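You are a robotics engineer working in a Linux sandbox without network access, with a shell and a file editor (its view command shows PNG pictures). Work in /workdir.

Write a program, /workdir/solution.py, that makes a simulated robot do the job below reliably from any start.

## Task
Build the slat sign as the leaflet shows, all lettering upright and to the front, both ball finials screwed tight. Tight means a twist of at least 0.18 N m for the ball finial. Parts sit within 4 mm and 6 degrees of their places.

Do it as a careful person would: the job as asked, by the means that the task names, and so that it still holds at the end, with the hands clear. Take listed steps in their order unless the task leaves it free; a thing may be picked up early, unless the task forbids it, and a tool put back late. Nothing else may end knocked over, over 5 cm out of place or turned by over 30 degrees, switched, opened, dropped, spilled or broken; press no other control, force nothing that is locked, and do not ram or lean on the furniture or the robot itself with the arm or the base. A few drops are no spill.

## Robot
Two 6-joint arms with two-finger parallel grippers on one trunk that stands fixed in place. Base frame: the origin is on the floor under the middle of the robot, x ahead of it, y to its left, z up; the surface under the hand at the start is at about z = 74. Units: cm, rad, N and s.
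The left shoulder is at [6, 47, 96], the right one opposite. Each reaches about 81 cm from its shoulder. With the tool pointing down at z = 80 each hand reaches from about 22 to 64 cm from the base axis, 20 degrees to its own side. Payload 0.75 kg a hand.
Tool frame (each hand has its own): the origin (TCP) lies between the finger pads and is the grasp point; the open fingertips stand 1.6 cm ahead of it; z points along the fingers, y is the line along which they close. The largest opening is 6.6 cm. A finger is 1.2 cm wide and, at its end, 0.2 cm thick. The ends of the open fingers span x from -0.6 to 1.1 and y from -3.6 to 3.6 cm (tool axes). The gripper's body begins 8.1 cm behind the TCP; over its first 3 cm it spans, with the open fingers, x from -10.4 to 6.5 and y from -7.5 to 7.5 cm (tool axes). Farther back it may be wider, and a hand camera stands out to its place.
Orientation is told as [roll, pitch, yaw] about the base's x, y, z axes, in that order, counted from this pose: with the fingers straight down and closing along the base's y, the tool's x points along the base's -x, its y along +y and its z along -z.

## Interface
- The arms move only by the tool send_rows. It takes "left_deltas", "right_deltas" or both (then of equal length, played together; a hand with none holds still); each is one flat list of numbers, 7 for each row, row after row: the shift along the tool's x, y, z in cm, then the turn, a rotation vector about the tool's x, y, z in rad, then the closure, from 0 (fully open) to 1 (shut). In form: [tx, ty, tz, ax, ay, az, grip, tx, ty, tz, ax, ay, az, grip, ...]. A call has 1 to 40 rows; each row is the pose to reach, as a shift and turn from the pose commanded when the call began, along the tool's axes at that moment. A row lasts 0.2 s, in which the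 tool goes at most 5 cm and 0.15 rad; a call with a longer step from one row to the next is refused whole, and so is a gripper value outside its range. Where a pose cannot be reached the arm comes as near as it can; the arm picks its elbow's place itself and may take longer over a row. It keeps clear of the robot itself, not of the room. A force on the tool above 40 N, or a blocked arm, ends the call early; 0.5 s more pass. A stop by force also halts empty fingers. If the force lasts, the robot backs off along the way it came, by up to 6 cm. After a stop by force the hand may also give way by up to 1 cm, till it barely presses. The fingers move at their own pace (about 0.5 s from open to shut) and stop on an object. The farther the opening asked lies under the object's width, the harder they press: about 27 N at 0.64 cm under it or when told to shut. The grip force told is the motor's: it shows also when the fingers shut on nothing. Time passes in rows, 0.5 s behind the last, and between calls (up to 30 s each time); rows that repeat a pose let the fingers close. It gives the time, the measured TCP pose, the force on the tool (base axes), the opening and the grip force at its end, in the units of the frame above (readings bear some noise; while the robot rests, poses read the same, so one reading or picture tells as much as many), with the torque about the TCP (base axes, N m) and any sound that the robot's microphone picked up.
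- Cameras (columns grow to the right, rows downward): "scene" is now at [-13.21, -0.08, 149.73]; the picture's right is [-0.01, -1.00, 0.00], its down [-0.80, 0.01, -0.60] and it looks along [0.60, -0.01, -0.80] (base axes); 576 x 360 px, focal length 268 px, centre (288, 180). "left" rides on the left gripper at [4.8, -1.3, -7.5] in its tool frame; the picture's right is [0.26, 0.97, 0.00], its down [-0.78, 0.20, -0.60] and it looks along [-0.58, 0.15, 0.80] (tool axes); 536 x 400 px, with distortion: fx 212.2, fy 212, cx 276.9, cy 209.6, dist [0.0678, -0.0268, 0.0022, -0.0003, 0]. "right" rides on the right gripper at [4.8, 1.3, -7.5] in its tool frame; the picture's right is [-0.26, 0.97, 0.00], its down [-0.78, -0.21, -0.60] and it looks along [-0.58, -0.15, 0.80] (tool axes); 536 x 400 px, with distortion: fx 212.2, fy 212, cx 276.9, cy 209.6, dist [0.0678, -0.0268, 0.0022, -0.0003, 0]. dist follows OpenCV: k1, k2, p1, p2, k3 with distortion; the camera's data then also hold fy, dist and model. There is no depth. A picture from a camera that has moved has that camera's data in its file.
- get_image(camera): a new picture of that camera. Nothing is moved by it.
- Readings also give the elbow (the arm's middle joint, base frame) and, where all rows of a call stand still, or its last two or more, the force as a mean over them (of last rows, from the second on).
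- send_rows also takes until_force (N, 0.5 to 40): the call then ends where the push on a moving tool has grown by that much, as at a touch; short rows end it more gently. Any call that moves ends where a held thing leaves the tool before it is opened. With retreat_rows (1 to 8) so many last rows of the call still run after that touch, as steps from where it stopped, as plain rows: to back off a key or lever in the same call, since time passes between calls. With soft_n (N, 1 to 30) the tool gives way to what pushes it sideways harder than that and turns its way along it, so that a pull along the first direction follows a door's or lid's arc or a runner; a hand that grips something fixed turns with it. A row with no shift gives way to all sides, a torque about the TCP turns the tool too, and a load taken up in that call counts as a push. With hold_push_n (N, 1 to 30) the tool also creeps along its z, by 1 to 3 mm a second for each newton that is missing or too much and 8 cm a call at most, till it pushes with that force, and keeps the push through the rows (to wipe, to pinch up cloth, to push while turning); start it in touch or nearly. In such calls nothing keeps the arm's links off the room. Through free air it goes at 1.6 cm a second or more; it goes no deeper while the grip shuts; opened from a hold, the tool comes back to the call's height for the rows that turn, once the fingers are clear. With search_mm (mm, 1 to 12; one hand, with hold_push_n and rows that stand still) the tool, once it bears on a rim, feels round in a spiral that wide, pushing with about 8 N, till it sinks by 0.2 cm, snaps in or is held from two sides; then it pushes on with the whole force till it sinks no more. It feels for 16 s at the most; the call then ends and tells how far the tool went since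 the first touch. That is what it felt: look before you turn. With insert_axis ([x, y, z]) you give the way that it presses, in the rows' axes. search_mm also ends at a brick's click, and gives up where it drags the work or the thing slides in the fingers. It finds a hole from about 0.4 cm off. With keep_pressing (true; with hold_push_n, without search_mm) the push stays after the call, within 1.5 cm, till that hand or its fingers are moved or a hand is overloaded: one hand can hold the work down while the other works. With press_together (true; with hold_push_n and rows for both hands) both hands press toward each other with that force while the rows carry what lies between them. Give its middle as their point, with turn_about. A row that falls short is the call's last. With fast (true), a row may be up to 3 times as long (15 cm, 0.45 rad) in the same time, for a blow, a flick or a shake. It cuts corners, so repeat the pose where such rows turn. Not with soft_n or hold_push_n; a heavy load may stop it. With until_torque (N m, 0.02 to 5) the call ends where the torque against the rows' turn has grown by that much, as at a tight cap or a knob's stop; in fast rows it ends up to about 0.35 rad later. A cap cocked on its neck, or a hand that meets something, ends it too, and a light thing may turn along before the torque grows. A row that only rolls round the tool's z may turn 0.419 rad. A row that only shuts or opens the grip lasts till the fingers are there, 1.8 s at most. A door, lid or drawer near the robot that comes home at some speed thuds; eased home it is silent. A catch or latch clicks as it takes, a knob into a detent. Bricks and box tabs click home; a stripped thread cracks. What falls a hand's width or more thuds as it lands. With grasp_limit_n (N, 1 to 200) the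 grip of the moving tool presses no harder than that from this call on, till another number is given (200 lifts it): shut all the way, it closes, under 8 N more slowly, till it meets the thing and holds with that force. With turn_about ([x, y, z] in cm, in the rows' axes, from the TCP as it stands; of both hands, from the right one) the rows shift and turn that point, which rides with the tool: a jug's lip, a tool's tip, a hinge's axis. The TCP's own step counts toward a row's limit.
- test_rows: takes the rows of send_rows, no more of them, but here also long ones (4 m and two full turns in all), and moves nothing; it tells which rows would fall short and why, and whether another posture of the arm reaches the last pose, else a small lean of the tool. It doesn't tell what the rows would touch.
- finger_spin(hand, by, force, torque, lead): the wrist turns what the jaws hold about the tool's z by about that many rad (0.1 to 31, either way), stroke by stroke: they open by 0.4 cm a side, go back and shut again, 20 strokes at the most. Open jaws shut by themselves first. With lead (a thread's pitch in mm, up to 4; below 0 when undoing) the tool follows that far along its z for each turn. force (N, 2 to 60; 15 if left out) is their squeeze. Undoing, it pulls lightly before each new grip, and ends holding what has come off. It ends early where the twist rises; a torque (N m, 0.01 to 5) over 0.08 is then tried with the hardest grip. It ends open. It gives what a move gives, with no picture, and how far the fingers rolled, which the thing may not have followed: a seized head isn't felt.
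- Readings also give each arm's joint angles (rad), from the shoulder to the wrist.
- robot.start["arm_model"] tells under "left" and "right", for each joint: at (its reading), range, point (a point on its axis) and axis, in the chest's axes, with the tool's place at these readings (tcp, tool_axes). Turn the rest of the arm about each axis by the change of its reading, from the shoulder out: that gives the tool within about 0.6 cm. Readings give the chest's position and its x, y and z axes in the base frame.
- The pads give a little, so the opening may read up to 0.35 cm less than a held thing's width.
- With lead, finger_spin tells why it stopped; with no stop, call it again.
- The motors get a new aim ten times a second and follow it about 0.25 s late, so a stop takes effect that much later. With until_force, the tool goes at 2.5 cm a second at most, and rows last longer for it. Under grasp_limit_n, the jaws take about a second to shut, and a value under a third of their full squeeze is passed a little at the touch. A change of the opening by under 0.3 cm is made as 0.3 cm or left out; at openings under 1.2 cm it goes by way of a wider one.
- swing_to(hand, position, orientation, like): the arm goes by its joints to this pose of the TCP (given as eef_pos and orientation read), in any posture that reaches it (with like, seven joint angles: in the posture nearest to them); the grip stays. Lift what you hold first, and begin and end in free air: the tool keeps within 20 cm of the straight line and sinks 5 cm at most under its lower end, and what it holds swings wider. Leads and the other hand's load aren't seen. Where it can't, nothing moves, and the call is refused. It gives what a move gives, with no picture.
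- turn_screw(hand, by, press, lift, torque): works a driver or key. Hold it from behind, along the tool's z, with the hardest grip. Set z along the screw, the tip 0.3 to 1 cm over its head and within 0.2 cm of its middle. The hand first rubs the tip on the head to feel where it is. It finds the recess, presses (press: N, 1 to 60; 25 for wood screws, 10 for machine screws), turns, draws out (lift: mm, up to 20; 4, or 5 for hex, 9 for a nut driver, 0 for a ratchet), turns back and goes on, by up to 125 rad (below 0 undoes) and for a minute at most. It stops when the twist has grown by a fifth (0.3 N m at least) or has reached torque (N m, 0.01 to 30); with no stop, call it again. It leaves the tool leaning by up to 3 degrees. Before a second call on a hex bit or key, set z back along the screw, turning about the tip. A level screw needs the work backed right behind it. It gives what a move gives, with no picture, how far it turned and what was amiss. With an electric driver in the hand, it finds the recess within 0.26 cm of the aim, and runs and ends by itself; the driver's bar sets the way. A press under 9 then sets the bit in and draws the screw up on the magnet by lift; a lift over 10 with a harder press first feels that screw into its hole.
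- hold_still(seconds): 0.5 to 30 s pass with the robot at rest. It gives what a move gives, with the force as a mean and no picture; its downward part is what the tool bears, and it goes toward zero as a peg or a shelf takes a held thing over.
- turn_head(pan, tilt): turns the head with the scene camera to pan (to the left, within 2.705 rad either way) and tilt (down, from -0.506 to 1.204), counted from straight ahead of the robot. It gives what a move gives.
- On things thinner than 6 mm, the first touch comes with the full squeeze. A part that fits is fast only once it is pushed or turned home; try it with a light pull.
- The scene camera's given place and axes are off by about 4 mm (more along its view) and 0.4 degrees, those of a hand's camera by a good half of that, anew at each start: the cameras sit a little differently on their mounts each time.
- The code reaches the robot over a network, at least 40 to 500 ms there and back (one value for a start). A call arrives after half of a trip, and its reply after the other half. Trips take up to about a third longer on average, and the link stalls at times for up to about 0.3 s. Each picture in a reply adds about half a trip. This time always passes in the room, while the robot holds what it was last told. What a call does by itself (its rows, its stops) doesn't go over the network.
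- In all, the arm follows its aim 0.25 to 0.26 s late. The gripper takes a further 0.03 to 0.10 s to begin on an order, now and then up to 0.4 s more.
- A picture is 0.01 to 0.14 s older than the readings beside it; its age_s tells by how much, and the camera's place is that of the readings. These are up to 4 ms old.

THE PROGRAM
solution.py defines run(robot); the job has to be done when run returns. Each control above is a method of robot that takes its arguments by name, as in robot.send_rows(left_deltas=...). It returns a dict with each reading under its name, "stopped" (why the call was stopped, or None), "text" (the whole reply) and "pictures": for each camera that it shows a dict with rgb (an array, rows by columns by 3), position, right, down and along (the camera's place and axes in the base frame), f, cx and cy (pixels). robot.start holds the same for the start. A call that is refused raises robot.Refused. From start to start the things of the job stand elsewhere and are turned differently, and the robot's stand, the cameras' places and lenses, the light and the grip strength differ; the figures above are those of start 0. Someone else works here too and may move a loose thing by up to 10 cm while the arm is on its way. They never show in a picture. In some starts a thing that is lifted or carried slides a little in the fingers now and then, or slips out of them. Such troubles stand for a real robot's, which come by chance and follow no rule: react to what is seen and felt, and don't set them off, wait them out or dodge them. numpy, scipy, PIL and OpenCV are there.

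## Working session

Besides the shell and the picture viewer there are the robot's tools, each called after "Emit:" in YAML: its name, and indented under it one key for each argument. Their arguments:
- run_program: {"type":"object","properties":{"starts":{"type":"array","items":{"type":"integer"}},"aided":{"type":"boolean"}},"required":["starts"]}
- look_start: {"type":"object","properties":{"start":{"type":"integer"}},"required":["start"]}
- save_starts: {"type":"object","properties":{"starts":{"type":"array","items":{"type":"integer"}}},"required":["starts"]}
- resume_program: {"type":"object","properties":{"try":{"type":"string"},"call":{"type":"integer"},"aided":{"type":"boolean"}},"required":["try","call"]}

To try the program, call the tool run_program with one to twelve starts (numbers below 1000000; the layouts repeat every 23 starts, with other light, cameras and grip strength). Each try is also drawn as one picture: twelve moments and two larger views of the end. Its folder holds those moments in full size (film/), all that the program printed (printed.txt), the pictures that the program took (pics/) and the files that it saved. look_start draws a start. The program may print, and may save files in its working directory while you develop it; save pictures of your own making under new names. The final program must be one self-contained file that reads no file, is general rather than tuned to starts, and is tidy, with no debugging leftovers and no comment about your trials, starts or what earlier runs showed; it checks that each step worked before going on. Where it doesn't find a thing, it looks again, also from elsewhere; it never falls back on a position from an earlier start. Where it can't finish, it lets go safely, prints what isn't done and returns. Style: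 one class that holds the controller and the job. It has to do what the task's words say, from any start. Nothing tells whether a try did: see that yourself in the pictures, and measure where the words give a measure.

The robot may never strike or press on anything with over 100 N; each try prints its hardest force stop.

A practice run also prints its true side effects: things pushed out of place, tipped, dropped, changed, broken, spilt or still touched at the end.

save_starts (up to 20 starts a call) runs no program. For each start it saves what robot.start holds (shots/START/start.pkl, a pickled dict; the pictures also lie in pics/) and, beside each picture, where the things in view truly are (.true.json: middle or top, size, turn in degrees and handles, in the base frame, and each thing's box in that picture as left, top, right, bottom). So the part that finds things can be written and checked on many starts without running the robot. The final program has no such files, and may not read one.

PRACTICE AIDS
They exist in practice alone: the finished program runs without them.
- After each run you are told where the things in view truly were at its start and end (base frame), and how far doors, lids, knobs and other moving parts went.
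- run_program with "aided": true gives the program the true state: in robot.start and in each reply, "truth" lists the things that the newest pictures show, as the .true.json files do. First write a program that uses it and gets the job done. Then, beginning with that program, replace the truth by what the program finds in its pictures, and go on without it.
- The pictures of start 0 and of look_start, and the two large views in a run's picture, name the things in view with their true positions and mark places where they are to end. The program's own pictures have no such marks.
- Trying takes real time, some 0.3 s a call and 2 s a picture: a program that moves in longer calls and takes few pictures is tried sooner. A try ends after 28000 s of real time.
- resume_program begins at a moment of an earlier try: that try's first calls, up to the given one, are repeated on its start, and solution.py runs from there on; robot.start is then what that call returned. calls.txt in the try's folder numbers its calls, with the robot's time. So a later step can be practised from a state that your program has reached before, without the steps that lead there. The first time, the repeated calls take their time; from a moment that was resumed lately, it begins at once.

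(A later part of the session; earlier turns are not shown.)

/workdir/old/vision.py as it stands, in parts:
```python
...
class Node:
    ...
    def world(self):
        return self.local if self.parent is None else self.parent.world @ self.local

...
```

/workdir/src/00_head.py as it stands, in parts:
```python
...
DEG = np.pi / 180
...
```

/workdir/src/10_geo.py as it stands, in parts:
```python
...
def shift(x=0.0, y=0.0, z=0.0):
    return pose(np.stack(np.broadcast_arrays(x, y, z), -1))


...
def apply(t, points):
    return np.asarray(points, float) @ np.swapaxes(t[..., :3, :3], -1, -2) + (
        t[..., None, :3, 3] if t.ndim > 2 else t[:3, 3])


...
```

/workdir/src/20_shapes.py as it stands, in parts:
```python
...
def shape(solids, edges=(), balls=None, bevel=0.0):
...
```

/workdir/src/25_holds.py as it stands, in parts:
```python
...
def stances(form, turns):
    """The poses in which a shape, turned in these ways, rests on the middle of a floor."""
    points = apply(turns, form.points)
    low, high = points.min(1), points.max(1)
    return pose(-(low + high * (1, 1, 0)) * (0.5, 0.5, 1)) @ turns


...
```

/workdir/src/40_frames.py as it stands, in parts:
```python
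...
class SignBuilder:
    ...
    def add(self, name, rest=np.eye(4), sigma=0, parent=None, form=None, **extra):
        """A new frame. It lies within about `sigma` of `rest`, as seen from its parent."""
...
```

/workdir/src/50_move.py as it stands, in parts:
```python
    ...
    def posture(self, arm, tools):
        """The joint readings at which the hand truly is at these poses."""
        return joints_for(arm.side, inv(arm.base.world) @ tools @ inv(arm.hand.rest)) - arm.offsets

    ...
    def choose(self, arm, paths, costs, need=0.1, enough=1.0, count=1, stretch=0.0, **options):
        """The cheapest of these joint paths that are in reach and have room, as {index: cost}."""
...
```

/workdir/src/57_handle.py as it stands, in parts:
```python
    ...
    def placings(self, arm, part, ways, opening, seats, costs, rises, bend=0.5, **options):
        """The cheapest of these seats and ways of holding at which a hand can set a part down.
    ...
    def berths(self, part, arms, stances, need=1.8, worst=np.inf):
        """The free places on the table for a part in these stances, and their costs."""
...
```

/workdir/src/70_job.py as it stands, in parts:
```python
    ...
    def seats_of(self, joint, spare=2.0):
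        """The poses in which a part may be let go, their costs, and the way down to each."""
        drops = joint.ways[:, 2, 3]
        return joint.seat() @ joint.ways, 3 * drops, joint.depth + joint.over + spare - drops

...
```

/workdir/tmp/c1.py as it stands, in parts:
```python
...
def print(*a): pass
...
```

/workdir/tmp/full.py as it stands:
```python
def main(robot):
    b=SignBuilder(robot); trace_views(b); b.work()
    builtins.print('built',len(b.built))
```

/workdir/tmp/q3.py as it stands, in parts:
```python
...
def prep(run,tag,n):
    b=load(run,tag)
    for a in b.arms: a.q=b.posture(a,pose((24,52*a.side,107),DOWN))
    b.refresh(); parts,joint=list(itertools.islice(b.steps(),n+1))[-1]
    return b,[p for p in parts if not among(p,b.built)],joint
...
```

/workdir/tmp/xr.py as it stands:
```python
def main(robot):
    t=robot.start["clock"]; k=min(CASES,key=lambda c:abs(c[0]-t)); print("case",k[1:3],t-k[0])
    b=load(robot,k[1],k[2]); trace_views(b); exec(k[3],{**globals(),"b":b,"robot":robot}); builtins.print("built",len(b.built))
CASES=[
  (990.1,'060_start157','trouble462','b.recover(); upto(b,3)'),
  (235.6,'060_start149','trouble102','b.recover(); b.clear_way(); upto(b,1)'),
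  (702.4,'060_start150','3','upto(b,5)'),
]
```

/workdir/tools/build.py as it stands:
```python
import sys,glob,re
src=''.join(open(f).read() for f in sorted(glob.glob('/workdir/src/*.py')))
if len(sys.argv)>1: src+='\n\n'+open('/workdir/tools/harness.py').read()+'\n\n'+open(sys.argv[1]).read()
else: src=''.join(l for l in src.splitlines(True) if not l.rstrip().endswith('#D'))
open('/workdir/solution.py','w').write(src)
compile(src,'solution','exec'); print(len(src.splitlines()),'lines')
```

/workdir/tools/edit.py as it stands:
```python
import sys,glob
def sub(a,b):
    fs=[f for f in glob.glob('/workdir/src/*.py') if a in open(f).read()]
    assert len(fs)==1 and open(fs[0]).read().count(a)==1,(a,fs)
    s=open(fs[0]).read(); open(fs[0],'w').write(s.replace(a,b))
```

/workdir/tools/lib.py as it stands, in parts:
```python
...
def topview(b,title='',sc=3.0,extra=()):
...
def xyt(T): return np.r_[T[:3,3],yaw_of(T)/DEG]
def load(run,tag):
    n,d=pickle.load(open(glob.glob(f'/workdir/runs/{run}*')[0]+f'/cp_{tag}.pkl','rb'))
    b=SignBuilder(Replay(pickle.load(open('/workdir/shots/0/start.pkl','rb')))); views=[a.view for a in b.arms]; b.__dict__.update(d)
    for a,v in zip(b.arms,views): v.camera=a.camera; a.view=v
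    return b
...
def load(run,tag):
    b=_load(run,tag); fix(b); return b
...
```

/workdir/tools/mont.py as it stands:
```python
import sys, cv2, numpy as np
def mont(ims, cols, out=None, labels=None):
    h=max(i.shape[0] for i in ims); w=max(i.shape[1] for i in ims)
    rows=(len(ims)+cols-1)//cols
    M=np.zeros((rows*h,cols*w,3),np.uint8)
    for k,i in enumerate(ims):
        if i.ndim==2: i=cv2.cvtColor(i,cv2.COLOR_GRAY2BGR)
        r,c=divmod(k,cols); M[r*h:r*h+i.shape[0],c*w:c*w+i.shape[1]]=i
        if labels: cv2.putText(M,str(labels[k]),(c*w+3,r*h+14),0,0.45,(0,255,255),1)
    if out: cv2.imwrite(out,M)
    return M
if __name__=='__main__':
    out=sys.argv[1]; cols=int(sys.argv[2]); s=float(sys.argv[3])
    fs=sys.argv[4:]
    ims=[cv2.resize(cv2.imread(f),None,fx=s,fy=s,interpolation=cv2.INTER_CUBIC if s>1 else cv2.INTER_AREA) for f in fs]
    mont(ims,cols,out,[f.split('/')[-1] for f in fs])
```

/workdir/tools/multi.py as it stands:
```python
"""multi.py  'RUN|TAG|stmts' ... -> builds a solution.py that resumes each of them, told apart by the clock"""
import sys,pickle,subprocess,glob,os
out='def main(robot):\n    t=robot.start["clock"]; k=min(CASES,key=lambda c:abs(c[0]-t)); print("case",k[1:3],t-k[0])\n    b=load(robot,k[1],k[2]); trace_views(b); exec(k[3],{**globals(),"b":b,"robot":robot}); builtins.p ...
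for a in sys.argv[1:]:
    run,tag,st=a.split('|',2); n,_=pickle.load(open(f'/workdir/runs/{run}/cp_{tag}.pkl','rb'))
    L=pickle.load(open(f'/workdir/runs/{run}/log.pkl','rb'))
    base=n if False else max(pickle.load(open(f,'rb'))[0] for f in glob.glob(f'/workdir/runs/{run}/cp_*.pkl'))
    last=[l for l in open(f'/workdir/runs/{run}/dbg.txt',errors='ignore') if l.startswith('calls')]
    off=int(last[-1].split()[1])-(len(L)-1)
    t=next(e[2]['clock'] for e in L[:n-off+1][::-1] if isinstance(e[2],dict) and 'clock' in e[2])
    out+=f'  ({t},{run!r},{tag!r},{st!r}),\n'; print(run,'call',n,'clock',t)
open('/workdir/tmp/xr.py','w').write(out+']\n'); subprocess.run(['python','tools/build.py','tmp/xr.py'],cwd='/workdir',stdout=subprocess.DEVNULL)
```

```bash
cd /workdir && cat > tmp/q4.py <<'E'
import sys; sys.argv=['','x']; sys.path.insert(0,'/workdir/tmp')
from q3 import *
for run in ('064_start170','060_start161'):
  b,parts,joint=prep(run,'1',1); part,=parts; H=part.holds[0]
  builtins.print(run,xyt(b.foot.world),xyt(part.world))
  for arm in b.arms:
    seats,costs,rises=b.seats_of(joint)
    P=b.placings(arm,part,H.held,H.opening[0],seats,np.add.outer(costs,H.cost),rises,count=400)
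    D={}
    for c,(s,w) in P.items(): D.setdefault(round(H.yaw[w]/DEG),{}).setdefault(round(H.lean[w]/DEG),round(c))
    builtins.print(' place',arm.name,D)
    tools=part.world@H.taken; tools=np.concatenate([tools,shift(z=6)@tools[:,2:]],1)
    T=b.choose(arm,b.posture(arm,tools),H.cost,0.1,enough=.3,count=400,width=5.4,ignore=[b.surroundings,*arm.other.body]); D={}
    for w,c in T.items(): D.setdefault(round(H.yaw[w]/DEG),{}).setdefault(round(H.lean[w]/DEG),round(c))
    builtins.print(' take',arm.name,D)
  seats,costs=b.berths(part,b.arms,part.stances[:1]); M=apply(seats,[part.shape.middle])[:,0]
  builtins.print(len(seats),sorted({(round(m[1]),round(m[0])) for m in M}))
  cv2.imwrite(f'tmp/top_{run[-3:]}.png',topview(b,run,5))
E
python tmp/q4.py; python tools/mont.py tmp/m.png 2 1 tmp/top_170.png tmp/top_161.png
```

```text
064_start170 [ 31.36  -1.55  74.   -85.2 ] [72.37 13.09 77.22 65.45]
 place left {180: {40: 3, 45: 3, 50: 10}, 225: {75: 10, 70: 12, 80: 12, 65: 13, 60: 14, 55: 16, 50: 17, 45: 18, 40: 20, 85: 27}, 135: {70: 14, 65: 14, 60: 15, 75: 15, 55: 16, 50: 17, 80: 18, 45: 19, 85: 23, 90: 30}, 270: {70: 24, 65: 25, 60: 27}}
 take left {270: {55: 7, 50: 13}}
 place right {0: {40: 3, 45: 3, 50: 3, 55: 4, 60: 4, 65: 5, 70: 5, 75: 5, 80: 6, 85: 6, 90: 6}, 270: {40: 3, 45: 3, 50: 3, 55: 4, 60: 4, 65: 5, 70: 5, 75: 5, 80: 6, 85: 13}, 90: {40: 5, 45: 20}, 45: {90: 6, 85: 8, 80: 9, 75: 10, 70: 12, 65: 13, 60: 14, 55: 16, 50: 17, 45: 18, 40: 20}, 225: {80: 10, 75: 10, 70: 12, 85: 13, 65: 13, 60: 14, 55: 16, 50: 17, 45: 18, 90: 20, 40: 20}, 315: {40: 42}}
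 take right {}
537 [(-44, 24), (-44, 44), (-44, 46), (-42, 24), (-40, 24), (-38, 24), (-36, 24), (-34, 24), (-32, 24), (-30, 24), (-28, 24), (-26, 24), (-24, 24), (-22, 24), (-20, 24), (-20, 42), (-20, 44), (-20, 46), (-20, 48), (-18, 24), (-18, 32), (-18, 34), (-18, 36), (-18, 38), (-18, 40), (-18, 42), (-18, 44), (-18, 46), (-18, 48), (-16, 24), (-16, 32), (-16, 34), (-16, 36), (-16, 38), (-16, 40), (-16, 42), (-16, 44), (-16, 46), (-16, 48), (-14, 24), (-14, 38), (-14, 40), (-14, 42), (-14, 44), (-14, 46), (-14, 48), (-12, 24), (-12, 40), (-12, 42), (-12, 44), (-12, 46), (-12, 48), (-10, 24), (-10, 40), (-10, 42), (-10, 44), (-10, 46), (-10, 48), (-8, 24), (-8, 40), (-8, 42), (-8, 44), (-8, 46), (-8, 48), (-6, 24), (-6, 40), (-6, 42), (-6, 44), (-6, 46), (-6, 48), (-4, 24), (-4, 40), (-4, 42), (-4, 44), (-4, 46), (-4, 48), (-2, 24), (-2, 40), (-2, 44), (-2, 46), (-2, 48), (0, 24), (0, 40), (0, 44), (0, 46), (0, 48), (2, 24), (2, 40), (2, 42), (2, 44), (2, 46), (2, 48), (4, 24), (4, 38), (4, 40), (4, 42), (4, 44), (4, 48), (6, 24), (6, 38), (6, 40), (6, 42), (6, 48), (8, 24), (8, 38), (8, 40), (8, 42), (8, 44), (10, 24), (10, 38), (10, 40), (12, 24), (12, 36), (12, 38), (12, 40), (14, 24), (14, 32), (14, 36), (14, 38), (14, 40), (16, 24), (16, 26), (16, 30), (16, 32), (16, 34), (16, 36), (16, 38), (18, 24), (18, 30), (18, 32), (18, 34), (20, 24), (20, 30), (20, 32), (20, 34), (22, 24), (22, 26), (22, 28), (22, 30), (22, 32), (24, 24), (24, 26), (24, 28), (24, 30), (24, 32), (24, 36), (26, 24), (26, 26), (26, 28), (26, 30), (26, 32), (26, 36), (28, 24), (28, 26), (28, 28), (28, 36), (30, 24), (30, 26), (30, 28), (30, 36), (32, 24), (32, 26), (32, 28), (32, 36), (34, 24), (34, 26), (34, 28), (34, 30), (34, 36), (36, 24), (36, 26), (36, 28), (36, 30), (36, 36), (38, 24),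 (38, 26), (38, 28), (38, 30), (38, 36), (40, 24), (40, 26), (40, 28), (40, 30), (40, 36)]
060_start161 [ 29.38  -1.93  74.   -83.5 ] [ 67.5   12.02  77.22 101.36]
 place left {180: {40: 3, 45: 3, 50: 12}, 225: {80: 9, 75: 10, 70: 12, 65: 13, 60: 14, 55: 16, 50: 17, 45: 18, 40: 20}, 135: {80: 10, 75: 10, 85: 11, 70: 12, 65: 13, 90: 14, 60: 14, 55: 16, 50: 17, 45: 18, 40: 20}}
 take left {270: {65: 6, 60: 7, 70: 7, 75: 8, 80: 11, 55: 12, 85: 15, 90: 22}, 225: {50: 18, 45: 18, 40: 20, 55: 40}}
 place right {0: {40: 3, 45: 3, 50: 3, 55: 4, 60: 4, 65: 5, 70: 5, 75: 5, 80: 6, 85: 7, 90: 14}, 90: {40: 3, 45: 8, 50: 26}, 270: {40: 3, 45: 3, 50: 3, 55: 4, 60: 4, 65: 5, 70: 5, 75: 5, 80: 6}, 45: {90: 6, 85: 8, 80: 9, 75: 10, 70: 12, 65: 13, 60: 14, 55: 16, 50: 17, 45: 18, 40: 20}, 225: {80: 10, 75: 10, 70: 12, 65: 13, 60: 14, 55: 16, 50: 17, 85: 17, 45: 18, 40: 20}, 180: {40: 25}}
 take right {}
368 [(-44, 24), (-44, 32), (-44, 34), (-44, 42), (-44, 44), (-44, 46), (-44, 48), (-42, 24), (-42, 32), (-42, 34), (-42, 42), (-42, 44), (-42, 46), (-42, 48), (-40, 24), (-40, 32), (-40, 34), (-38, 24), (-38, 32), (-36, 24), (-36, 32), (-34, 24), (-32, 24), (-30, 24), (-28, 24), (-26, 24), (-24, 24), (-22, 24), (-20, 24), (-20, 44), (-20, 46), (-20, 48), (-18, 30), (-18, 32), (-18, 34), (-18, 36), (-18, 38), (-18, 40), (-18, 42), (-18, 44), (-18, 46), (-18, 48), (-16, 32), (-16, 34), (-16, 36), (-16, 38), (-16, 40), (-16, 42), (-16, 44), (-16, 46), (-16, 48), (-14, 40), (-14, 42), (-14, 44), (-14, 46), (-14, 48), (-12, 40), (-12, 42), (-12, 44), (-12, 46), (-12, 48), (-10, 38), (-10, 40), (-10, 42), (-10, 44), (-10, 46), (-10, 48), (-8, 38), (-8, 40), (-8, 42), (-8, 44), (-8, 46), (-8, 48), (-6, 42), (-6, 44), (-6, 46), (-6, 48), (-4, 46), (-4, 48), (-2, 46), (-2, 48), (0, 46), (0, 48), (2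, 46), (2, 48), (16, 26), (18, 26), (20, 26), (22, 26), (22, 28), (22, 30), (24, 24), (24, 26), (24, 28), (24, 30), (26, 24), (26, 26), (26, 28), (26, 30), (28, 24), (28, 26), (28, 28), (28, 30), (30, 24), (30, 26), (30, 28), (32, 24), (32, 26), (32, 28), (34, 24), (34, 26), (34, 28), (34, 30), (36, 24), (36, 26), (36, 28), (36, 36), (38, 24), (38, 26), (38, 28), (38, 36), (40, 24), (40, 26), (40, 28), (40, 36)]
```

View /workdir/tmp/m.png

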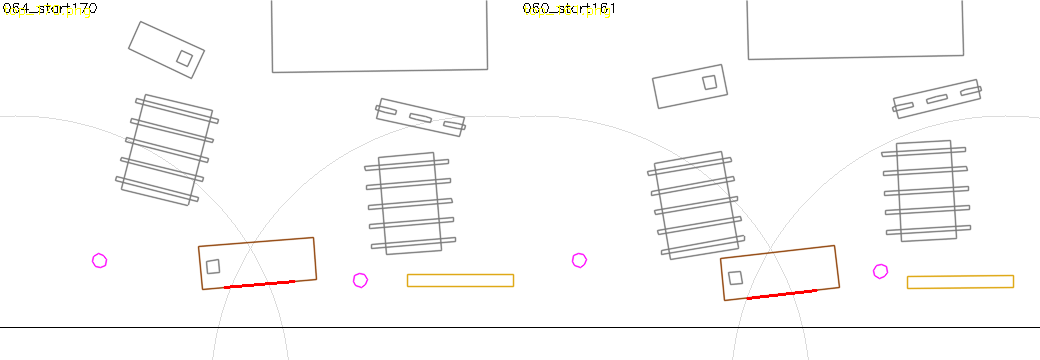

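```bash
cd /workdir && python tools/multi.py '064_start170|1|upto(b,3)' '064_start170|trouble447|b.recover(); upto(b,2)'; grep -v option runs/064_start172/dbg.txt | sed -n '178,192p' | cut -c1-170
```

```text
064_start170 call 238 clock 496.9
064_start170 call 447 clock 998.5
vantage [1.45 1.55] [0, 120, 55, 180, 18]
after [-0.02  0.02 -0.01 -0.21  0.1  -0.03]
== checkpoint 5 call 481 cpu 108 MB 334
plan blue slat left [ 4.5   0.    1.7  -0.01  2.88 -0.08] 15.99
# 486 near blue slat 11 (1, array([0.77, 0.91, 0.96, 0.94]), array([ 19, 124, 154, 160]))
# 486 TROUBLE there is no way to the blue slat
== checkpoint trouble486 call 486 cpu 109 MB 334
# 495 sought blue slat [38.41  9.4  74.51 -0.01  0.   -1.37] slat rack
plan blue slat left [ 1.5   0.    1.7  -0.01  2.96 -0.16] 15.69
# 499 near blue slat 11 (1, array([0.79, 0.89, 0.94, 0.94]), array([ 25, 128, 151, 115]))
# 502 near blue slat 4.5 (0, array([0.78, 0.86, 0.91, 0.84]), array([ 21, 139,  96,  30]))
take blue slat left short [ 0.08 -0.18 -0.02] width 0.7 24.7
# 509 held 0.7 [ 0.26  0.    1.63 -0.01 -0.    0.  ] (0, array([0.7]), array([42]))
# 512 seen 2 [[0.13, -0.09, 20.35], [0.08, -0.04, 21.51]] [3.32 2.54 2.  ] (0, array([0.72, 0.  , 0.81]), array([38,  0, 18]))
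vantage [1.5  2.39] [2, 0, 70, 180, 14]
```

Emit:
resume_program:
  try: "064_start170"
  call: 238

```text
start 170: the program ran to its end; ended at 1228 s after 374 calls; force stops 0; side effects: none; picture: runs/065_start170/film.png
truly, at the start (base frame, cm): sign foot middle [58.4, -6.9, 75.8], turned -83.0 degrees; grooved post middle [75.7, 20.9, 86.5], turned -114.0 degrees; grooved post middle [72.4, 13.6, 86.5], turned 66.0 degrees; spacer strip middle [35.6, -32.1, 75.6], turned -85.0 degrees; green slat middle [57.8, 16.1, 75.9], turned -104.0 degrees; spacer strip middle [39.5, -31.8, 75.6], turned -85.0 degrees; blue slat middle [46.2, 19.0, 75.9], turned -104.0 degrees; spacer strip middle [43.4, -31.5, 75.6], turned -85.0 degrees; white slat middle [61.7, 15.1, 75.9], turned -104.0 degrees; spacer strip middle [47.3, -31.1, 75.6], turned -85.0 degrees; yellow slat middle [50.1, 18.1, 75.9], turned -104.0 degrees; spacer strip middle [51.2, -30.8, 75.6], turned -85.0 degrees; red slat middle [54.0, 17.1, 75.9], turned -104.0 degrees; cross rail middle [47.5, -5.3, 74.7], turned -88.0 degrees; red star middle [60.5, -33.4, 77.3], turned -103.0 degrees; white star middle [59.0, -40.2, 77.3], turned -103.0 degrees
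truly, at the end (base frame, cm): sign foot middle [31.4, -1.2, 75.8], turned -85.0 degrees; grooved post middle [30.7, 7.6, 86.9], turned -85.0 degrees; grooved post middle [32.2, -10.1, 86.9], turned 95.0 degrees; spacer strip middle [35.6, -32.1, 75.6], turned -85.0 degrees; green slat middle [57.8, 16.1, 75.9], turned -104.0 degrees; spacer strip middle [39.5, -31.8, 75.6], turned -85.0 degrees; blue slat middle [46.2, 19.0, 75.9], turned -104.0 degrees; spacer strip middle [43.4, -31.5, 75.6], turned -85.0 degrees; white slat middle [61.7, 15.1, 75.9], turned -104.0 degrees; spacer strip middle [47.3, -31.1, 75.6], turned -85.0 degrees; yellow slat middle [50.1, 18.1, 75.9], turned -104.0 degrees; spacer strip middle [31.4, -1.3, 78.0], turned 95.0 degrees; red slat middle [54.0, 17.1, 75.9], turned -104.0 degrees; cross rail middle [28.2, -41.7, 74.7], turned 90.0 degrees; red star middle [60.5, -33.4, 77.3], turned -103.0 degrees; white star middle [59.0, -40.2, 77.3], turned -103.0 degrees
built 3
```

Emit:
resume_program:
  try: "064_start170"
  call: 447

```text
start 170: the program ran to its end; ended at 1245 s after 121 calls; force stops 0; side effects: none; picture: runs/066_start170/film.png
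truly, at the start (base frame, cm): sign foot middle [58.4, -6.9, 75.8], turned -83.0 degrees; grooved post middle [75.7, 20.9, 86.5], turned -114.0 degrees; grooved post middle [72.4, 13.6, 86.5], turned 66.0 degrees; spacer strip middle [35.6, -32.1, 75.6], turned -85.0 degrees; green slat middle [57.8, 16.1, 75.9], turned -104.0 degrees; spacer strip middle [39.5, -31.8, 75.6], turned -85.0 degrees; blue slat middle [46.2, 19.0, 75.9], turned -104.0 degrees; spacer strip middle [43.4, -31.5, 75.6], turned -85.0 degrees; white slat middle [61.7, 15.1, 75.9], turned -104.0 degrees; spacer strip middle [47.3, -31.1, 75.6], turned -85.0 degrees; yellow slat middle [50.1, 18.1, 75.9], turned -104.0 degrees; spacer strip middle [51.2, -30.8, 75.6], turned -85.0 degrees; red slat middle [54.0, 17.1, 75.9], turned -104.0 degrees; cross rail middle [47.5, -5.3, 74.7], turned -88.0 degrees; red star middle [60.5, -33.4, 77.3], turned -103.0 degrees; white star middle [59.0, -40.2, 77.3], turned -103.0 degrees
truly, at the end (base frame, cm): sign foot middle [31.4, -1.2, 75.8], turned -85.0 degrees; grooved post middle [30.7, 7.6, 86.9], turned -85.0 degrees; grooved post middle [32.2, -10.1, 86.9], turned 95.0 degrees; spacer strip middle [35.6, -32.1, 75.6], turned -85.0 degrees; green slat middle [57.8, 16.1, 75.9], turned -104.0 degrees; spacer strip middle [39.5, -31.8, 75.6], turned -85.0 degrees; blue slat middle [46.2, 19.0, 75.9], turned -104.0 degrees; spacer strip middle [43.4, -31.5, 75.6], turned -85.0 degrees; white slat middle [61.7, 15.1, 75.9], turned -104.0 degrees; spacer strip middle [47.3, -31.1, 75.6], turned -85.0 degrees; yellow slat middle [50.1, 18.1, 75.9], turned -104.0 degrees; spacer strip middle [51.2, -30.8, 75.6], turned -85.0 degrees; red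 slat middle [54.0, 17.1, 75.9], turned -104.0 degrees; cross rail middle [28.2, -41.7, 74.7], turned 90.0 degrees; red star middle [60.5, -33.4, 77.3], turned -103.0 degrees; white star middle [59.0, -40.2, 77.3], turned -103.0 degrees
built 2
```

```bash
cd /workdir; for r in 065 066; do grep -v "option\|suspect\|vantage\|near" runs/${r}_start170/dbg.txt | sed '/checkpoint 2/q' | cut -c1-110 ; echo; done
```

```text
case ('064_start170', '1') 0.2
plan post left [-0.   -0.7  12.    1.64  1.64 -0.86] 2.049
plan post left [-0.   -0.7  12.    1.46  1.46 -1.02] 23.749
plan post left [-0.   -0.7  12.    1.64  1.64 -0.86] 10.799
take post left short [-0.05 -0.14 -0.12] width 2.31 32.8
# 253 held 2.31 [ 0.26 -0.02  1.52 -0.   -0.01 -0.  ] (1, array([0.79]), array([88]))
set post [ 28.   30.7  75.2 180. ] [ 27.99  30.64  75.2  179.87]
plan post left [-0.   -0.7  12.    1.46  1.46 -1.02] 23.258
take post left short [-0.01  0.08 -0.06] width 2.31 32.2
# 276 held 2.31 [ 0.3   0.01  1.59  0.01 -0.02 -0.  ] (1, array([0.59]), array([81]))
# 277 send_rows STOPPED stopped in row 5 (left hand): the held thing left the tool; the commanded pose is now 
# 277 TROUBLE the post slipped out
== checkpoint trouble277 call 277 cpu 7 MB 216
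# 291 sought post [28.77 31.46 75.2   0.16  2.14  2.14] None
plan post left [-0.   -0.7  12.    1.46  1.46 -1.02] 23.613
take post left short [ 0.07 -0.02 -0.04] width 2.31 33.2
# 305 held 2.31 [ 0.31  0.01  1.6   0.01 -0.02 -0.01] (2, array([0.65]), array([82]))
# 309 seen 1 [[-0.52, 0.18, 6.75]] [2.27 2.91 1.57] (1, array([0.83, 0.  ]), array([83,  0]))
# 313 seen 2 [[-0.54, 0.09, 6.76]] [0.72 0.4  0.65] (3, array([0.7 , 0.88]), array([ 82, 138]))
# 323 seen 1 [[0.25, 0.05, 2.92]] [1.12 0.99 0.97] (0, array([0.81, 0.  ]), array([83,  0]))
# 325 seen 2 [[0.22, 0.06, 2.94]] [0.58 0.27 0.71] (0, array([0.77, 0.87]), array([102, 133]))
# 335 seen 1 [[0.06, -0.03, 2.88]] [0.82 0.67 0.85] (0, array([0.82, 0.  ]), array([83,  0]))
# 337 seen 2 [[0.05, -0.02, 2.89]] [0.53 0.25 0.66] (1, array([0.74, 0.88]), array([ 96, 132]))
# 341 seen 2 [[0.13, -0.01, 2.81]] [0.26 0.23 0.36] (2, array([0.66, 0.86]), array([ 89, 229]))
# 351 seen 1 [[0.02, -0.01, 2.9]] [0.55 0.53 0.55] (0, array([0.78, 0.  ]), array([83,  0]))
# 353 seen 2 [[0.04, -0.0, 2.89]] [0.28 0.38 0.44] (0, array([0.7 , 0.86]), array([ 88, 234]))
   path [-0.11  0.02 -0.72] [-0.7, -1.5, 2.5]
# 356 seen 2 [[-0.06, -0.15, 2.26]] [0.38 0.78 0.89] (1, array([0.76, 0.88]), array([ 87, 222]))
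in 1 [0.24]
# 360 seen 2 [[0.11, -0.08, 3.49]] [0.46 0.37 0.62] (2, array([0.77, 0.83]), array([131, 141]))
# 370 seen 1 [[-0.12, -0.15, 2.91]] [0.95 0.95 0.91] (1, array([0.77, 0.  ]), array([83,  0]))
# 372 seen 2 [[-0.12, -0.12, 2.89]] [0.43 0.34 0.61] (1, array([0.79, 0.86]), array([139, 126]))
# 373 TROUBLE a move is out of reach
== checkpoint trouble373 call 373 cpu 37 MB 216
# 387 sought foot [31.28 -1.58 74.    0.    0.   -1.49] None
set post [ 23.35  27.95  75.2  150.  ] [ 23.19  28.02  75.2  150.04]
# 398 TROUBLE a part lay askew in the hand
== checkpoint trouble398 call 398 cpu 39 MB 251
# 410 sought post [23.14 28.   75.22  0.55  1.93  1.94] None
plan post left [-0.   -0.7  12.    1.46  1.46 -1.02] 24.023
take post left short [-0.1   0.02  0.04] width 2.31 32.7
# 424 held 2.31 [ 0.28  0.04  1.55  0.01 -0.   -0.  ] (1, array([0.63]), array([83]))
# 428 seen 1 [[0.07, 0.29, 6.51]] [2.08 2.85 1.45] (0, array([0.83, 0.  ]), array([81,  0]))
# 432 seen 2 [[-0.04, 0.44, 6.51]] [0.74 0.36 0.67] (1, array([0.7 , 0.89]), array([ 72, 145]))
# 442 seen 1 [[0.05, -0.03, 3.06]] [1.07 0.91 0.92] (1, array([0.75, 0.  ]), array([81,  0]))
# 444 seen 2 [[-0.01, -0.02, 3.03]] [0.55 0.27 0.69] (1, array([0.69, 0.88]), array([104, 131]))
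# 447 seen 2 [[0.03, -0.01, 3.0]] [0.35 0.26 0.45] (2, array([0.79, 0.81]), array([139, 137]))
# 449 seen 1 [[0.04, -0.01, 3.0]] [0.41 0.34 0.49] (0, array([0.74, 0.  ]), array([82,  0]))
# 451 seen 2 [[0.05, -0.02, 2.99]] [0.32 0.26 0.42] (1, array([0.78, 0.82]), array([140, 139]))
   path [-0.05  0.06 -0.87] [-2.5, 11.5, 2.0]
# 454 seen 2 [[-0.04, -0.04, 2.37]] [0.57 0.37 0.75] (1, array([0.86, 0.86]), array([133, 128]))
in 1 [0.13]
# 458 seen 2 [[0.26, 0.01, 3.33]] [0.52 0.26 0.4 ] (3, array([0.68, 0.69]), array([116, 131]))
# 468 seen 1 [[-0.06, 0.0, 3.0]] [0.84 0.79 0.73] (1, array([0.77, 0.  ]), array([81,  0]))
# 470 seen 2 [[-0.37, 0.27, 3.34]] [0.94 0.62 0.78] (4, array([0.67, 0.79]), array([124, 124]))
# 480 seen 1 [[0.09, 0.05, 3.18]] [1.27 1.12 0.93] (0, array([0.76, 0.  ]), array([80,  0]))
# 482 seen 2 [[0.03, 0.11, 3.26]] [0.79 0.51 0.6 ] (1, array([0.65, 0.77]), array([128, 126]))
# 492 seen 1 [[0.09, -0.03, 2.96]] [1.05 0.91 0.8 ] (1, array([0.74, 0.  ]), array([81,  0]))
# 494 seen 2 [[0.06, 0.06, 3.03]] [0.74 0.46 0.56] (2, array([0.59, 0.79]), array([133, 125]))
# 504 seen 1 [[0.06, -0.44, 2.98]] [0.97 1.22 0.98] (1, array([0.74, 0.  ]), array([82,  0]))
# 506 seen 2 [[0.0, -0.04, 3.22]] [0.78 0.44 0.59] (2, array([0.63, 0.8 ]), array([128, 125]))
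   path [-0.53  0.19 -1.36] [-1.9, 1.9, 6.0]
# 509 seen 2 [[-0.22, -0.24, 2.93]] [0.94 0.45 0.61] (1, array([0.62, 0.82]), array([140, 123]))
in 2 [-0.43]
# 513 seen 2 [[0.84, -0.62, 3.24]] [0.59 0.39 0.79] (4, array([0.76, 0.84]), array([127, 152]))
# 523 seen 1 [[0.25, -0.07, 2.51]] [1.18 1.27 1.01] (2, array([0.75, 0.  ]), array([81,  0]))
# 525 seen 2 [[0.21, 0.31, 2.53]] [0.48 0.35 0.67] (1, array([0.85, 0.83]), array([130, 151]))
# 535 seen 1 [[0.03, -0.32, 2.82]] [0.92 1.38 1.  ] (0, array([0.76, 0.  ]), array([81,  0]))
# 537 seen 2 [[-0.02, 0.03, 2.89]] [0.46 0.35 0.61] (7, array([0.82, 0.85]), array([130, 142]))
# 543 seen 1 [[-0.09, -0.08, 2.76]] [0.72 0.68 0.75] (0, array([0.75, 0.  ]), array([81,  0]))
# 545 seen 2 [[-0.07, -0.02, 2.72]] [0.41 0.31 0.55] (1, array([0.84, 0.84]), array([129, 142]))
   path [ 0.03 -0.1   0.33] [-0.6, -3.7, 1.1]
# 548 seen 2 [[0.01, -0.04, 1.08]] [0.53 0.37 0.8 ] (0, array([0.93, 0.84]), array([123, 143]))
in 3 [1.42]
down [0.3, -5.2, 0.7] [[0.01, -0.09, 0.08]]
push [1.0, 2.1, 11.0] [[0.09, -0.26, 0.02]]
# 553 seen 1 [[0.03, -0.06, 0.01]] [0.99 1.97 1.17] (1, array([0.81, 0.  ]), array([81,  0]))
home [[0.03, -0.05, 0.01]]
after [ 0.    0.   -0.   -0.07  0.    0.1 ]
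== checkpoint 2 call 558 cpu 63 MB 251

case ('064_start170', 'trouble447') 0.9
# 462 sought foot [31.37 -1.5  74.    0.    0.   -1.49] None
set post [ 28.   24.7  75.2 180. ] [  27.63   24.78   75.2  -179.71]
# 473 TROUBLE a part lay askew in the hand
== checkpoint trouble473 call 473 cpu 7 MB 229
# 485 sought post [27.55 24.72 75.2   0.    2.22  2.22] None
plan post left [-0.   -0.7  12.    1.46  1.46 -1.02] 22.599
take post left short [-0.15 -0.    0.06] width 2.31 33.0
# 498 held 2.31 [ 0.29  0.    1.51 -0.    0.01  0.  ] (1, array([0.64]), array([82]))
# 502 seen 1 [[-0.02, 0.26, 6.57]] [2.09 2.73 1.38] (0, array([0.86, 0.  ]), array([82,  0]))
# 506 seen 2 [[-0.13, 0.25, 6.69]] [0.65 0.38 0.6 ] (2, array([0.74, 0.89]), array([ 83, 139]))
# 514 seen 1 [[0.01, 0.0, 2.84]] [1.02 0.92 0.88] (1, array([0.8, 0. ]), array([82,  0]))
# 516 seen 2 [[-0.02, 0.0, 2.85]] [0.57 0.29 0.68] (1, array([0.66, 0.85]), array([104, 127]))
# 519 seen 2 [[-0.05, 0.04, 2.85]] [0.33 0.25 0.43] (2, array([0.79, 0.81]), array([140, 143]))
# 529 seen 1 [[0.23, -0.42, 2.33]] [0.84 1.3  1.02] (1, array([0.79, 0.  ]), array([82,  0]))
# 531 seen 2 [[0.21, -0.0, 2.47]] [0.54 0.42 0.8 ] (3, array([0.82, 0.83]), array([140, 146]))
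# 541 seen 1 [[-0.05, 0.07, 2.9]] [0.88 0.89 0.92] (0, array([0.77, 0.  ]), array([82,  0]))
# 543 seen 2 [[-0.08, 0.13, 2.96]] [0.46 0.36 0.63] (2, array([0.78, 0.83]), array([135, 147]))
# 553 seen 1 [[0.09, -0.57, 2.43]] [0.85 1.27 1.03] (1, array([0.72, 0.  ]), array([82,  0]))
# 555 seen 2 [[-0.02, -0.05, 2.64]] [0.46 0.36 0.73] (2, array([0.8 , 0.81]), array([137, 147]))
   path [-0.01 -0.18  0.07] [2.8, -12.0, -2.2]
# 558 seen 2 [[0.1, 0.01, 1.39]] [0.57 0.39 0.82] (1, array([0.89, 0.81]), array([130, 146]))
in 1 [1.11]
down [0.9, -10.5, -0.9] [[0.09, -0.07, -0.01]]
push [-0.7, 7.5, 11.4] [[0.09, -0.24, -0.07]]
# 563 seen 1 [[0.05, -0.25, -0.02]] [1.02 2.38 1.15] (0, array([0.8, 0. ]), array([79,  0]))
home [[0.05, -0.25, -0.02]]
after [-0.   -0.    0.02  0.01 -0.17  0.03]
== checkpoint 2 call 568 cpu 25 MB 229
```

```bash
cd /workdir && python - <<'E'
import pickle,numpy as np
np.set_printoptions(precision=3,suppress=True,linewidth=200)
L=pickle.load(open('runs/066_start170/log.pkl','rb'))
for k in list(range(519,556)):
    n,kw,r=L[k-447]
    if n=='send_rows' and 'left_deltas' in kw: print(k,np.delete(r['left_joint angles'],2),r['left_eef_pos'],r['left_ft_force'],len(kw['left_deltas'])//7)
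E
cat tmp/cov.py 2>/dev/null || cat tools/cov.py
```

```text
520 [ 1.463  1.14   0.552 -1.288  1.529  1.7  ] [31.52, -10.25, 93.96] [-1.8, 13.9, 0.1] 6
521 [ 1.461  1.138  0.571 -1.286  1.524  1.712] [31.62, -10.11, 93.42] [0.0, 8.6, 0.3] 5
522 [ 1.461  1.152  0.529 -1.285  1.539  1.691] [31.62, -10.16, 93.79] [-0.3, -1.0, -0.7] 6
523 [ 1.459  1.154  0.531 -1.285  1.532  1.684] [31.74, -10.28, 93.68] [-0.7, 3.5, -1.4] 5
524 [ 1.459  1.152  0.529 -1.285  1.541  1.686] [31.67, -10.11, 93.78] [0.9, -6.7, -1.2] 5
525 [ 1.459  1.152  0.529 -1.285  1.541  1.686] [31.63, -10.12, 93.77] [0.8, -7.1, -0.2] 5
526 [ 1.459  1.152  0.529 -1.285  1.534  1.686] [31.64, -10.28, 93.72] [0.8, -7.8, -1.1] 5
527 [ 1.459  1.154  0.538 -1.285  1.531  1.684] [31.66, -10.24, 93.45] [0.5, 4.3, -1.8] 5
532 [ 1.464  1.173  0.489 -1.292  1.555  1.667] [31.46, -10.25, 93.95] [-1.6, 12.4, -0.3] 4
533 [ 1.463  1.173  0.48  -1.293  1.55   1.653] [31.51, -10.43, 94.15] [-0.4, 1.9, -0.1] 5
534 [ 1.463  1.173  0.489 -1.293  1.55   1.663] [31.52, -10.35, 93.98] [0.2, -5.3, -1.3] 5
535 [ 1.466  1.18   0.473 -1.293  1.559  1.66 ] [31.36, -10.35, 94.06] [-1.4, 12.5, 0.5] 5
536 [ 1.463  1.178  0.473 -1.293  1.552  1.648] [31.52, -10.43, 94.08] [-0.1, -5.1, -1.8] 5
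537 [ 1.466  1.194  0.44  -1.293  1.564  1.641] [31.38, -10.46, 94.15] [-0.4, 4.1, -0.3] 5
538 [ 1.464  1.192  0.454 -1.293  1.555  1.642] [31.44, -10.52, 93.84] [0.8, -1.1, -0.7] 5
539 [ 1.468  1.192  0.449 -1.293  1.562  1.642] [31.3, -10.47, 93.98] [-0.9, 0.1, 0.2] 5
544 [ 1.464  1.194  0.447 -1.293  1.557  1.634] [31.5, -10.53, 93.99] [0.0, -3.0, -1.7] 5
545 [ 1.464  1.197  0.424 -1.293  1.567  1.63 ] [31.48, -10.5, 94.46] [-0.1, 3.1, 0.1] 5
546 [ 1.466  1.194  0.44  -1.293  1.564  1.641] [31.32, -10.51, 94.16] [-0.1, -4.3, 1.1] 6
547 [ 1.464  1.19   0.476 -1.295  1.548  1.651] [31.45, -10.47, 93.3] [0.6, -1.1, -3.1] 5
548 [ 1.464  1.189  0.48  -1.295  1.552  1.66 ] [31.42, -10.39, 93.29] [1.0, -12.4, -2.1] 6
549 [ 1.466  1.189  0.469 -1.293  1.557  1.646] [31.38, -10.42, 93.62] [0.9, -10.1, -2.7] 6
550 [ 1.466  1.192  0.438 -1.293  1.562  1.625] [31.37, -10.51, 94.34] [-0.1, -3.9, -0.4] 5
551 [ 1.464  1.19   0.466 -1.293  1.552  1.641] [31.46, -10.47, 93.58] [-0.9, 5.5, -2.3] 5
"""coverage of plans for moved things: cov.py WHAT RUN..."""
import sys; sys.path.insert(0,'/workdir/tools')
from lib import *
import lib, builtins, io, contextlib
def step(b,n):
    for k,(parts,joint) in enumerate(b.steps()):
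        if k==n: return parts,joint
def tryplan(b,part,joint):
    try:
        with contextlib.redirect_stdout(io.StringIO()): p=b.plan([part],*b.seats_of(joint))
        return b.cost if p else None
    except RuntimeError: return None
if __name__=='__main__':
  rng=np.random.default_rng(1); what=sys.argv[1]
  for run in sys.argv[2:]:
    n={'rail':12,'f0':13,'f1':14}[what]
    if not os.path.exists(f'runs/{run}/cp_{n}.pkl'): continue
    b=load(run,str(n)); parts,joint=step(b,n); part=b.rail if n==12 else [f for f in b.finials if not among(f,b.built)][0]
    for a in b.arms: a.q=b.posture(a,pose((24,52*a.side,107),DOWN))
    b.refresh(); T=part.world.copy(); out=[]; k=0
    while k<12:
        d=rng.uniform(5,10)*np.exp(2j*np.pi*rng.random()); P=upright(T[0,3]+d.real,T[1,3]+d.imag,74,yaw_of(T)+rng.normal()*0.1)
        if gaps(apply(P,part.shape.points),b.obstacles(part,b.surroundings)).min()<0.6 or gaps(apply(P,part.shape.balls[:,:3]),b.obstacles(part,b.surroundings)).min()<1.2: continue
        k+=1; b.lay(part,P,0.1); c=tryplan(b,part,joint)
        if c is None: out.append(xyt(P)[[0,1,3]].round().astype(int).tolist())
    print(run,what,xyt(T).round(),'fails',out,flush=True)
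```

```bash
cd /workdir && cat > tmp/ed.py <<'E'
import sys; sys.path.insert(0,'/workdir/tools')
from edit import sub
sub('bend=0.5, **options','bend=0.56, **options')
sub('bend=0.42, need','bend=0.46, need')
sub('''        for count in range(400, 4000, 150):
            few = self.random.permutation(np.argsort(costs)[:count])[:80]
''','''        for count, size in itertools.product(range(400, 4000, 120), (80, 20, 10)):
            few = self.random.permutation(np.argsort(costs)[:count * 80 // size])[:size]
''')
E
python tmp/ed.py && python tools/build.py tmp/full.py;  (python tmp/q3.py post runs/060_* > tmp/q3a.txt 2>&1 &) ; timeout 560 python tmp/q3.py post runs/064_*; sleep 20; cat tmp/q3a.txt
```

```text
2437 lines
163 18 ('left', 22, [28.0, 38.0, 75.0], [0.5, 0.9]) ('left', 6) 1
164 3 ('left', 15, [28.0, 40.0, 75.0], [0.0, 1.0]) ('left', 4) 2
165 11 ('left', 32, [36.0, 24.0, 75.0], [-0.0, -1.0]) ('left', 9) 13
166 3 ('left', 8, [28.0, 36.0, 75.0], [-0.0, -1.0]) ('left', 3) 2
167 17 FAIL 18
168 12 ('left', 10, [28.0, 34.0, 75.0], [0.5, 0.9]) ('left', 4) 1
169 7 ('left', 37, [46.0, -10.0, 75.0], [0.0, 1.0]) ('right', 28) 12
170 None ('left', 17, [44.0, -10.0, 75.0], [0.0, 1.0]) ('right', 14) 4
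171 18 ('left', 22, [28.0, 40.0, 75.0], [-0.0, -1.0]) ('left', 3) 1
172 17 FAIL 13
173 3 ('left', 11, [42.0, 2.0, 75.0], [0.5, 0.9]) ('left', 4) 2
174 3 ('left', 10, [28.0, 40.0, 75.0], [0.0, 1.0]) ('left', 5) 1
150 3 ('left', 32, [40.0, 12.0, 75.0], [0.9, -0.5]) ('left', 6) 2
151 3 ('left', 17, [28.0, 40.0, 75.0], [-0.0, -1.0]) ('left', 3) 2
153 3 ('left', 31, [46.0, -12.0, 75.0], [0.0, 1.0]) ('right', 11) 5
154 19 ('left', 21, [28.0, 38.0, 75.0], [0.0, 1.0]) ('left', 3) 1
155 4 ('left', 8, [28.0, 40.0, 75.0], [-0.0, -1.0]) ('left', 4) 2
156 5 ('left', 8, [28.0, 36.0, 75.0], [0.0, 1.0]) ('left', 3) 1
157 11 ('left', 14, [28.0, 40.0, 75.0], [0.0, 1.0]) ('left', 23) 1
158 16 FAIL 32
159 3 ('left', 8, [36.0, 38.0, 75.0], [-0.0, -1.0]) ('left', 4) 2
160 4 ('left', 8, [40.0, 12.0, 75.0], [0.9, -0.5]) ('left', 13) 2
161 18 ('left', 39, [46.0, 2.0, 75.0], [-0.9, -0.5]) ('right', 4) 10
```

```bash
cd /workdir && python tools/multi.py '064_start170|1|upto(b,2)'; (python tmp/q3.py all runs/060_* runs/059_* > tmp/q3a.txt 2>&1 &) ; (python tmp/q3.py all runs/064_* runs/058_* > tmp/q3b.txt 2>&1 &); sleep 2
```

```text
064_start170 call 238 clock 496.9
```

Emit:
resume_program:
  try: "064_start170"
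  call: 238

```text
start 170: the program ran to its end; ended at 782 s after 140 calls; force stops 0; side effects: none; picture: runs/067_start170/film.png
truly, at the start (base frame, cm): sign foot middle [58.4, -6.9, 75.8], turned -83.0 degrees; grooved post middle [75.7, 20.9, 86.5], turned -114.0 degrees; grooved post middle [72.4, 13.6, 86.5], turned 66.0 degrees; spacer strip middle [35.6, -32.1, 75.6], turned -85.0 degrees; green slat middle [57.8, 16.1, 75.9], turned -104.0 degrees; spacer strip middle [39.5, -31.8, 75.6], turned -85.0 degrees; blue slat middle [46.2, 19.0, 75.9], turned -104.0 degrees; spacer strip middle [43.4, -31.5, 75.6], turned -85.0 degrees; white slat middle [61.7, 15.1, 75.9], turned -104.0 degrees; spacer strip middle [47.3, -31.1, 75.6], turned -85.0 degrees; yellow slat middle [50.1, 18.1, 75.9], turned -104.0 degrees; spacer strip middle [51.2, -30.8, 75.6], turned -85.0 degrees; red slat middle [54.0, 17.1, 75.9], turned -104.0 degrees; cross rail middle [47.5, -5.3, 74.7], turned -88.0 degrees; red star middle [60.5, -33.4, 77.3], turned -103.0 degrees; white star middle [59.0, -40.2, 77.3], turned -103.0 degrees
truly, at the end (base frame, cm): sign foot middle [31.4, -1.2, 75.8], turned -85.0 degrees; grooved post middle [30.7, 7.6, 86.9], turned -85.0 degrees; grooved post middle [32.2, -10.1, 86.9], turned 95.0 degrees; spacer strip middle [35.6, -32.1, 75.6], turned -85.0 degrees; green slat middle [57.8, 16.1, 75.9], turned -104.0 degrees; spacer strip middle [39.5, -31.8, 75.6], turned -85.0 degrees; blue slat middle [46.2, 19.0, 75.9], turned -104.0 degrees; spacer strip middle [43.4, -31.5, 75.6], turned -85.0 degrees; white slat middle [61.7, 15.1, 75.9], turned -104.0 degrees; spacer strip middle [47.3, -31.1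, 75.6], turned -85.0 degrees; yellow slat middle [50.1, 18.1, 75.9], turned -104.0 degrees; spacer strip middle [51.2, -30.8, 75.6], turned -85.0 degrees; red slat middle [54.0, 17.1, 75.9], turned -104.0 degrees; cross rail middle [28.2, -41.7, 74.7], turned 90.0 degrees; red star middle [60.5, -33.4, 77.3], turned -103.0 degrees; blue star middle [62.0, -26.6, 77.3], turned -103.0 degrees
built 2
```

```bash
cd /workdir; grep -v "option\|suspect\|vantage\|near\|^plan" runs/067_start170/dbg.txt | cut -c1-110; cat tmp/q3a.txt tmp/q3b.txt
```

```text
case ('064_start170', '1') 0.2
take post left short [ 0.03 -0.01 -0.07] width 2.31 32.9
# 253 held 2.31 [ 0.25 -0.02  1.6  -0.01  0.   -0.  ] (0, array([0.87]), array([79]))
set post [33.35 24.05 75.2  30.  ] [33.52 23.84 75.2  30.22]
# 262 TROUBLE no hand can take the post to its place
== checkpoint trouble262 call 262 cpu 9 MB 215
# 275 sought post [33.55 23.8  75.2   1.53  0.42  0.42] None
take post left short [ 0.06 -0.18 -0.02] width 2.31 32.5
# 290 held 2.31 [ 0.3   0.01  1.6  -0.   -0.   -0.01] (1, array([0.79]), array([75]))
set post [35.35 14.05 75.2  30.  ] [35.39 13.91 75.2  30.04]
take post right short [0.06 0.15 0.04] width 2.31 32.7
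# 322 held 2.31 [ 0.26 -0.01  1.52 -0.   -0.02 -0.  ] (1, array([0.73]), array([94]))
# 326 seen 1 [[-0.11, 0.58, 6.34]] [2.38 2.72 1.39] (1, array([0.74, 0.  ]), array([92,  0]))
# 331 seen 2 [[-0.13, 0.46, 6.43]] [0.85 0.4  0.88] (2, array([0.8 , 0.85]), array([164, 142]))
# 341 seen 1 [[-0.01, 0.46, 2.96]] [1.32 1.35 1.15] (1, array([0.76, 0.  ]), array([93,  0]))
# 343 seen 2 [[0.01, 0.3, 2.98]] [0.76 0.29 0.96] (2, array([0.81, 0.82]), array([175, 127]))
# 349 seen 1 [[-0.0, 0.03, 2.87]] [0.93 0.64 1.01] (0, array([0.75, 0.  ]), array([94,  0]))
# 351 seen 2 [[-0.0, 0.02, 2.89]] [0.69 0.27 0.91] (1, array([0.81, 0.81]), array([173, 128]))
# 354 seen 2 [[-0.01, 0.03, 2.88]] [0.6  0.23 0.79] (1, array([0.79, 0.85]), array([181,  91]))
# 362 seen 1 [[0.0, 0.01, 2.93]] [0.8  0.58 0.87] (0, array([0.77, 0.  ]), array([93,  0]))
# 364 seen 2 [[0.01, -0.01, 2.93]] [0.62 0.26 0.74] (0, array([0.75, 0.83]), array([176,  90]))
   path [-0.04 -0.04 -0.03] [0.5, 0.5, 2.0]
# 367 seen 2 [[0.09, 0.0, 1.43]] [0.89 0.31 1.03] (1, array([0.76, 0.85]), array([194,  78]))
in 1 [1.07]
down [-1.7, 1.4, 3.8] [[0.14, -0.1, 0.11]]
push [-0.1, 0.5, 13.0] [[0.16, -0.2, 0.1]]
# 372 seen 1 [[0.06, 0.03, 0.19]] [1.03 1.68 0.99] (1, array([0.77, 0.  ]), array([92,  0]))
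home [[0.06, 0.03, 0.19]]
after [ 0.01 -0.02  0.02  0.04 -0.03 -0.03]
== checkpoint 2 call 378 cpu 30 MB 223
calls 378 cpu 30
149
150 3 3 30 23
151 3 3 30 23 17 10 6 5 1 1 1 1 0 0 0 4 2 6
153 3 3 29 22 17 10 6 3 1 1 1 1 0 0 0 4 2 6
154 3 19 30 21 17 11 6 8 1 1 1 1 0 0 0 2 0 4
155 3 4 29 22 17 10 6 4 1 1 1 1 0 0 0 1 0 0
156 3 5 29 23 17 11 6 5 1 1 1 1 0 0 0 2 0 4
157 3 11
158 3 16 31 22 17 10 6 4 1 1 1 1 0 0 1 1 0 2
159 3 3 30 22 17 10 6 3 2 1 1 1 0 0 0 2 1 3
160 3 4 31 23 17 11 6 3 1 1 1 1 0 0 0 3 1 8
161 3 18 30 23 17 10 6 2 1 1 1 1 0 0 0 5 4 5
138 3 8 30 22 17 10 6 3 1 1 1 1 0 0 0 5 5 5
140 3 20
141 3 3 31 22 17 10 6 3 2 1 1 1 1 0 0 2 1 0
142 3 13 30 22 17 10 6 10 1 1 1 1 0 0 0 1 0 1
143 3 3
144 3 17 29 22 17 11 6 3 1 1 1 1 0 0 0 3 2 4
145 3 12 29 31 17 10 7 14 1 1 1 1 0 0 0 0 0 2
146 3 8 31 21 17 14 6 9
147 5 6 30 28 17 10 6 19 1 1 1 1 0 0 0 1 1 1
148 3 17 29 23 17 10 6 4 1 2 1 1 0 0 0 6 3 8
152 3 11 28 22 16 10 6 2 1 1 2 1 0 0 0 6 3 11
162 3 17 29 22 17 10 6 2 1 1 1 1 0 0 0 5 3 8
163 3 18 30 23 17 10 6 4 1 1 1 1 0 0 0 3 0 7
164 3 3 29 22 17 10 6 3 2 1 1 1 1 0 0 1 1 0
165 3 11 29 20 17 11 6 11 1 1 1 1 0 1 0 1 0 1
166 3 3 29 22 17 10 7 3 1 1 1 1 0 0 0 8 4 14
167 3 17 29 23 17 10 6 2 1 1 1 1 0 0 0 3 2 4
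168 3 12 30 31 17 10 7 14 1 1 1 1 0 0 0 1 0 2
169 3 7 30 21 17 15 6 8 1 1 1 1 0 0 0 1 0 0
170 6 None
171 3 18 29 23 17 10 6 3 1 1 1 1 0 0 0 6 4 8
172 3 17 30 22 17 16 8 4 1 1 1 1 0 0 0 2 0 2
173 3 3 30 23 18 10 6 3 1 1 1 1 0 0 0 1 0 1
174 3 3 30 23 18 11 6 5 1 1 1 1 0 0 0 4 2 7
127 3 3 30 22 17 10 6 2 1 1 1 1 0 1 0 1 0 1
128 3 3 30 22 17 10 6 5 1 1 1 1 0 0 0 4 2 7
129
130 3 10 29 22 17 10 7 3 1 1 1 1 0 0 0 4 2 6
131 3 20 30 21 17 10 6 8 1 1 1 1 0 0 0 2 0 4
132 3 3 30 22 17 10 7 4 1 1 1 1 1 0 0 1 0 0
133 3 5 30 22 17 10 6 5 1 1 1 1 0 0 0 2 0 5
134 3 11 30 23 18 19 6 3 1 2 1 1 0 0 0 4 2 7
135 3 17 30 22 17 11 6 5 1 1 1 1 0 0 0 1 0 2
136 3 3 30 22 17 10 6 2 2 1 1 1 0 0 0 2 1 3
137 3 4 30 22 16 10 6 4 1 1 1 1 1 0 0 3 1 8
139
```

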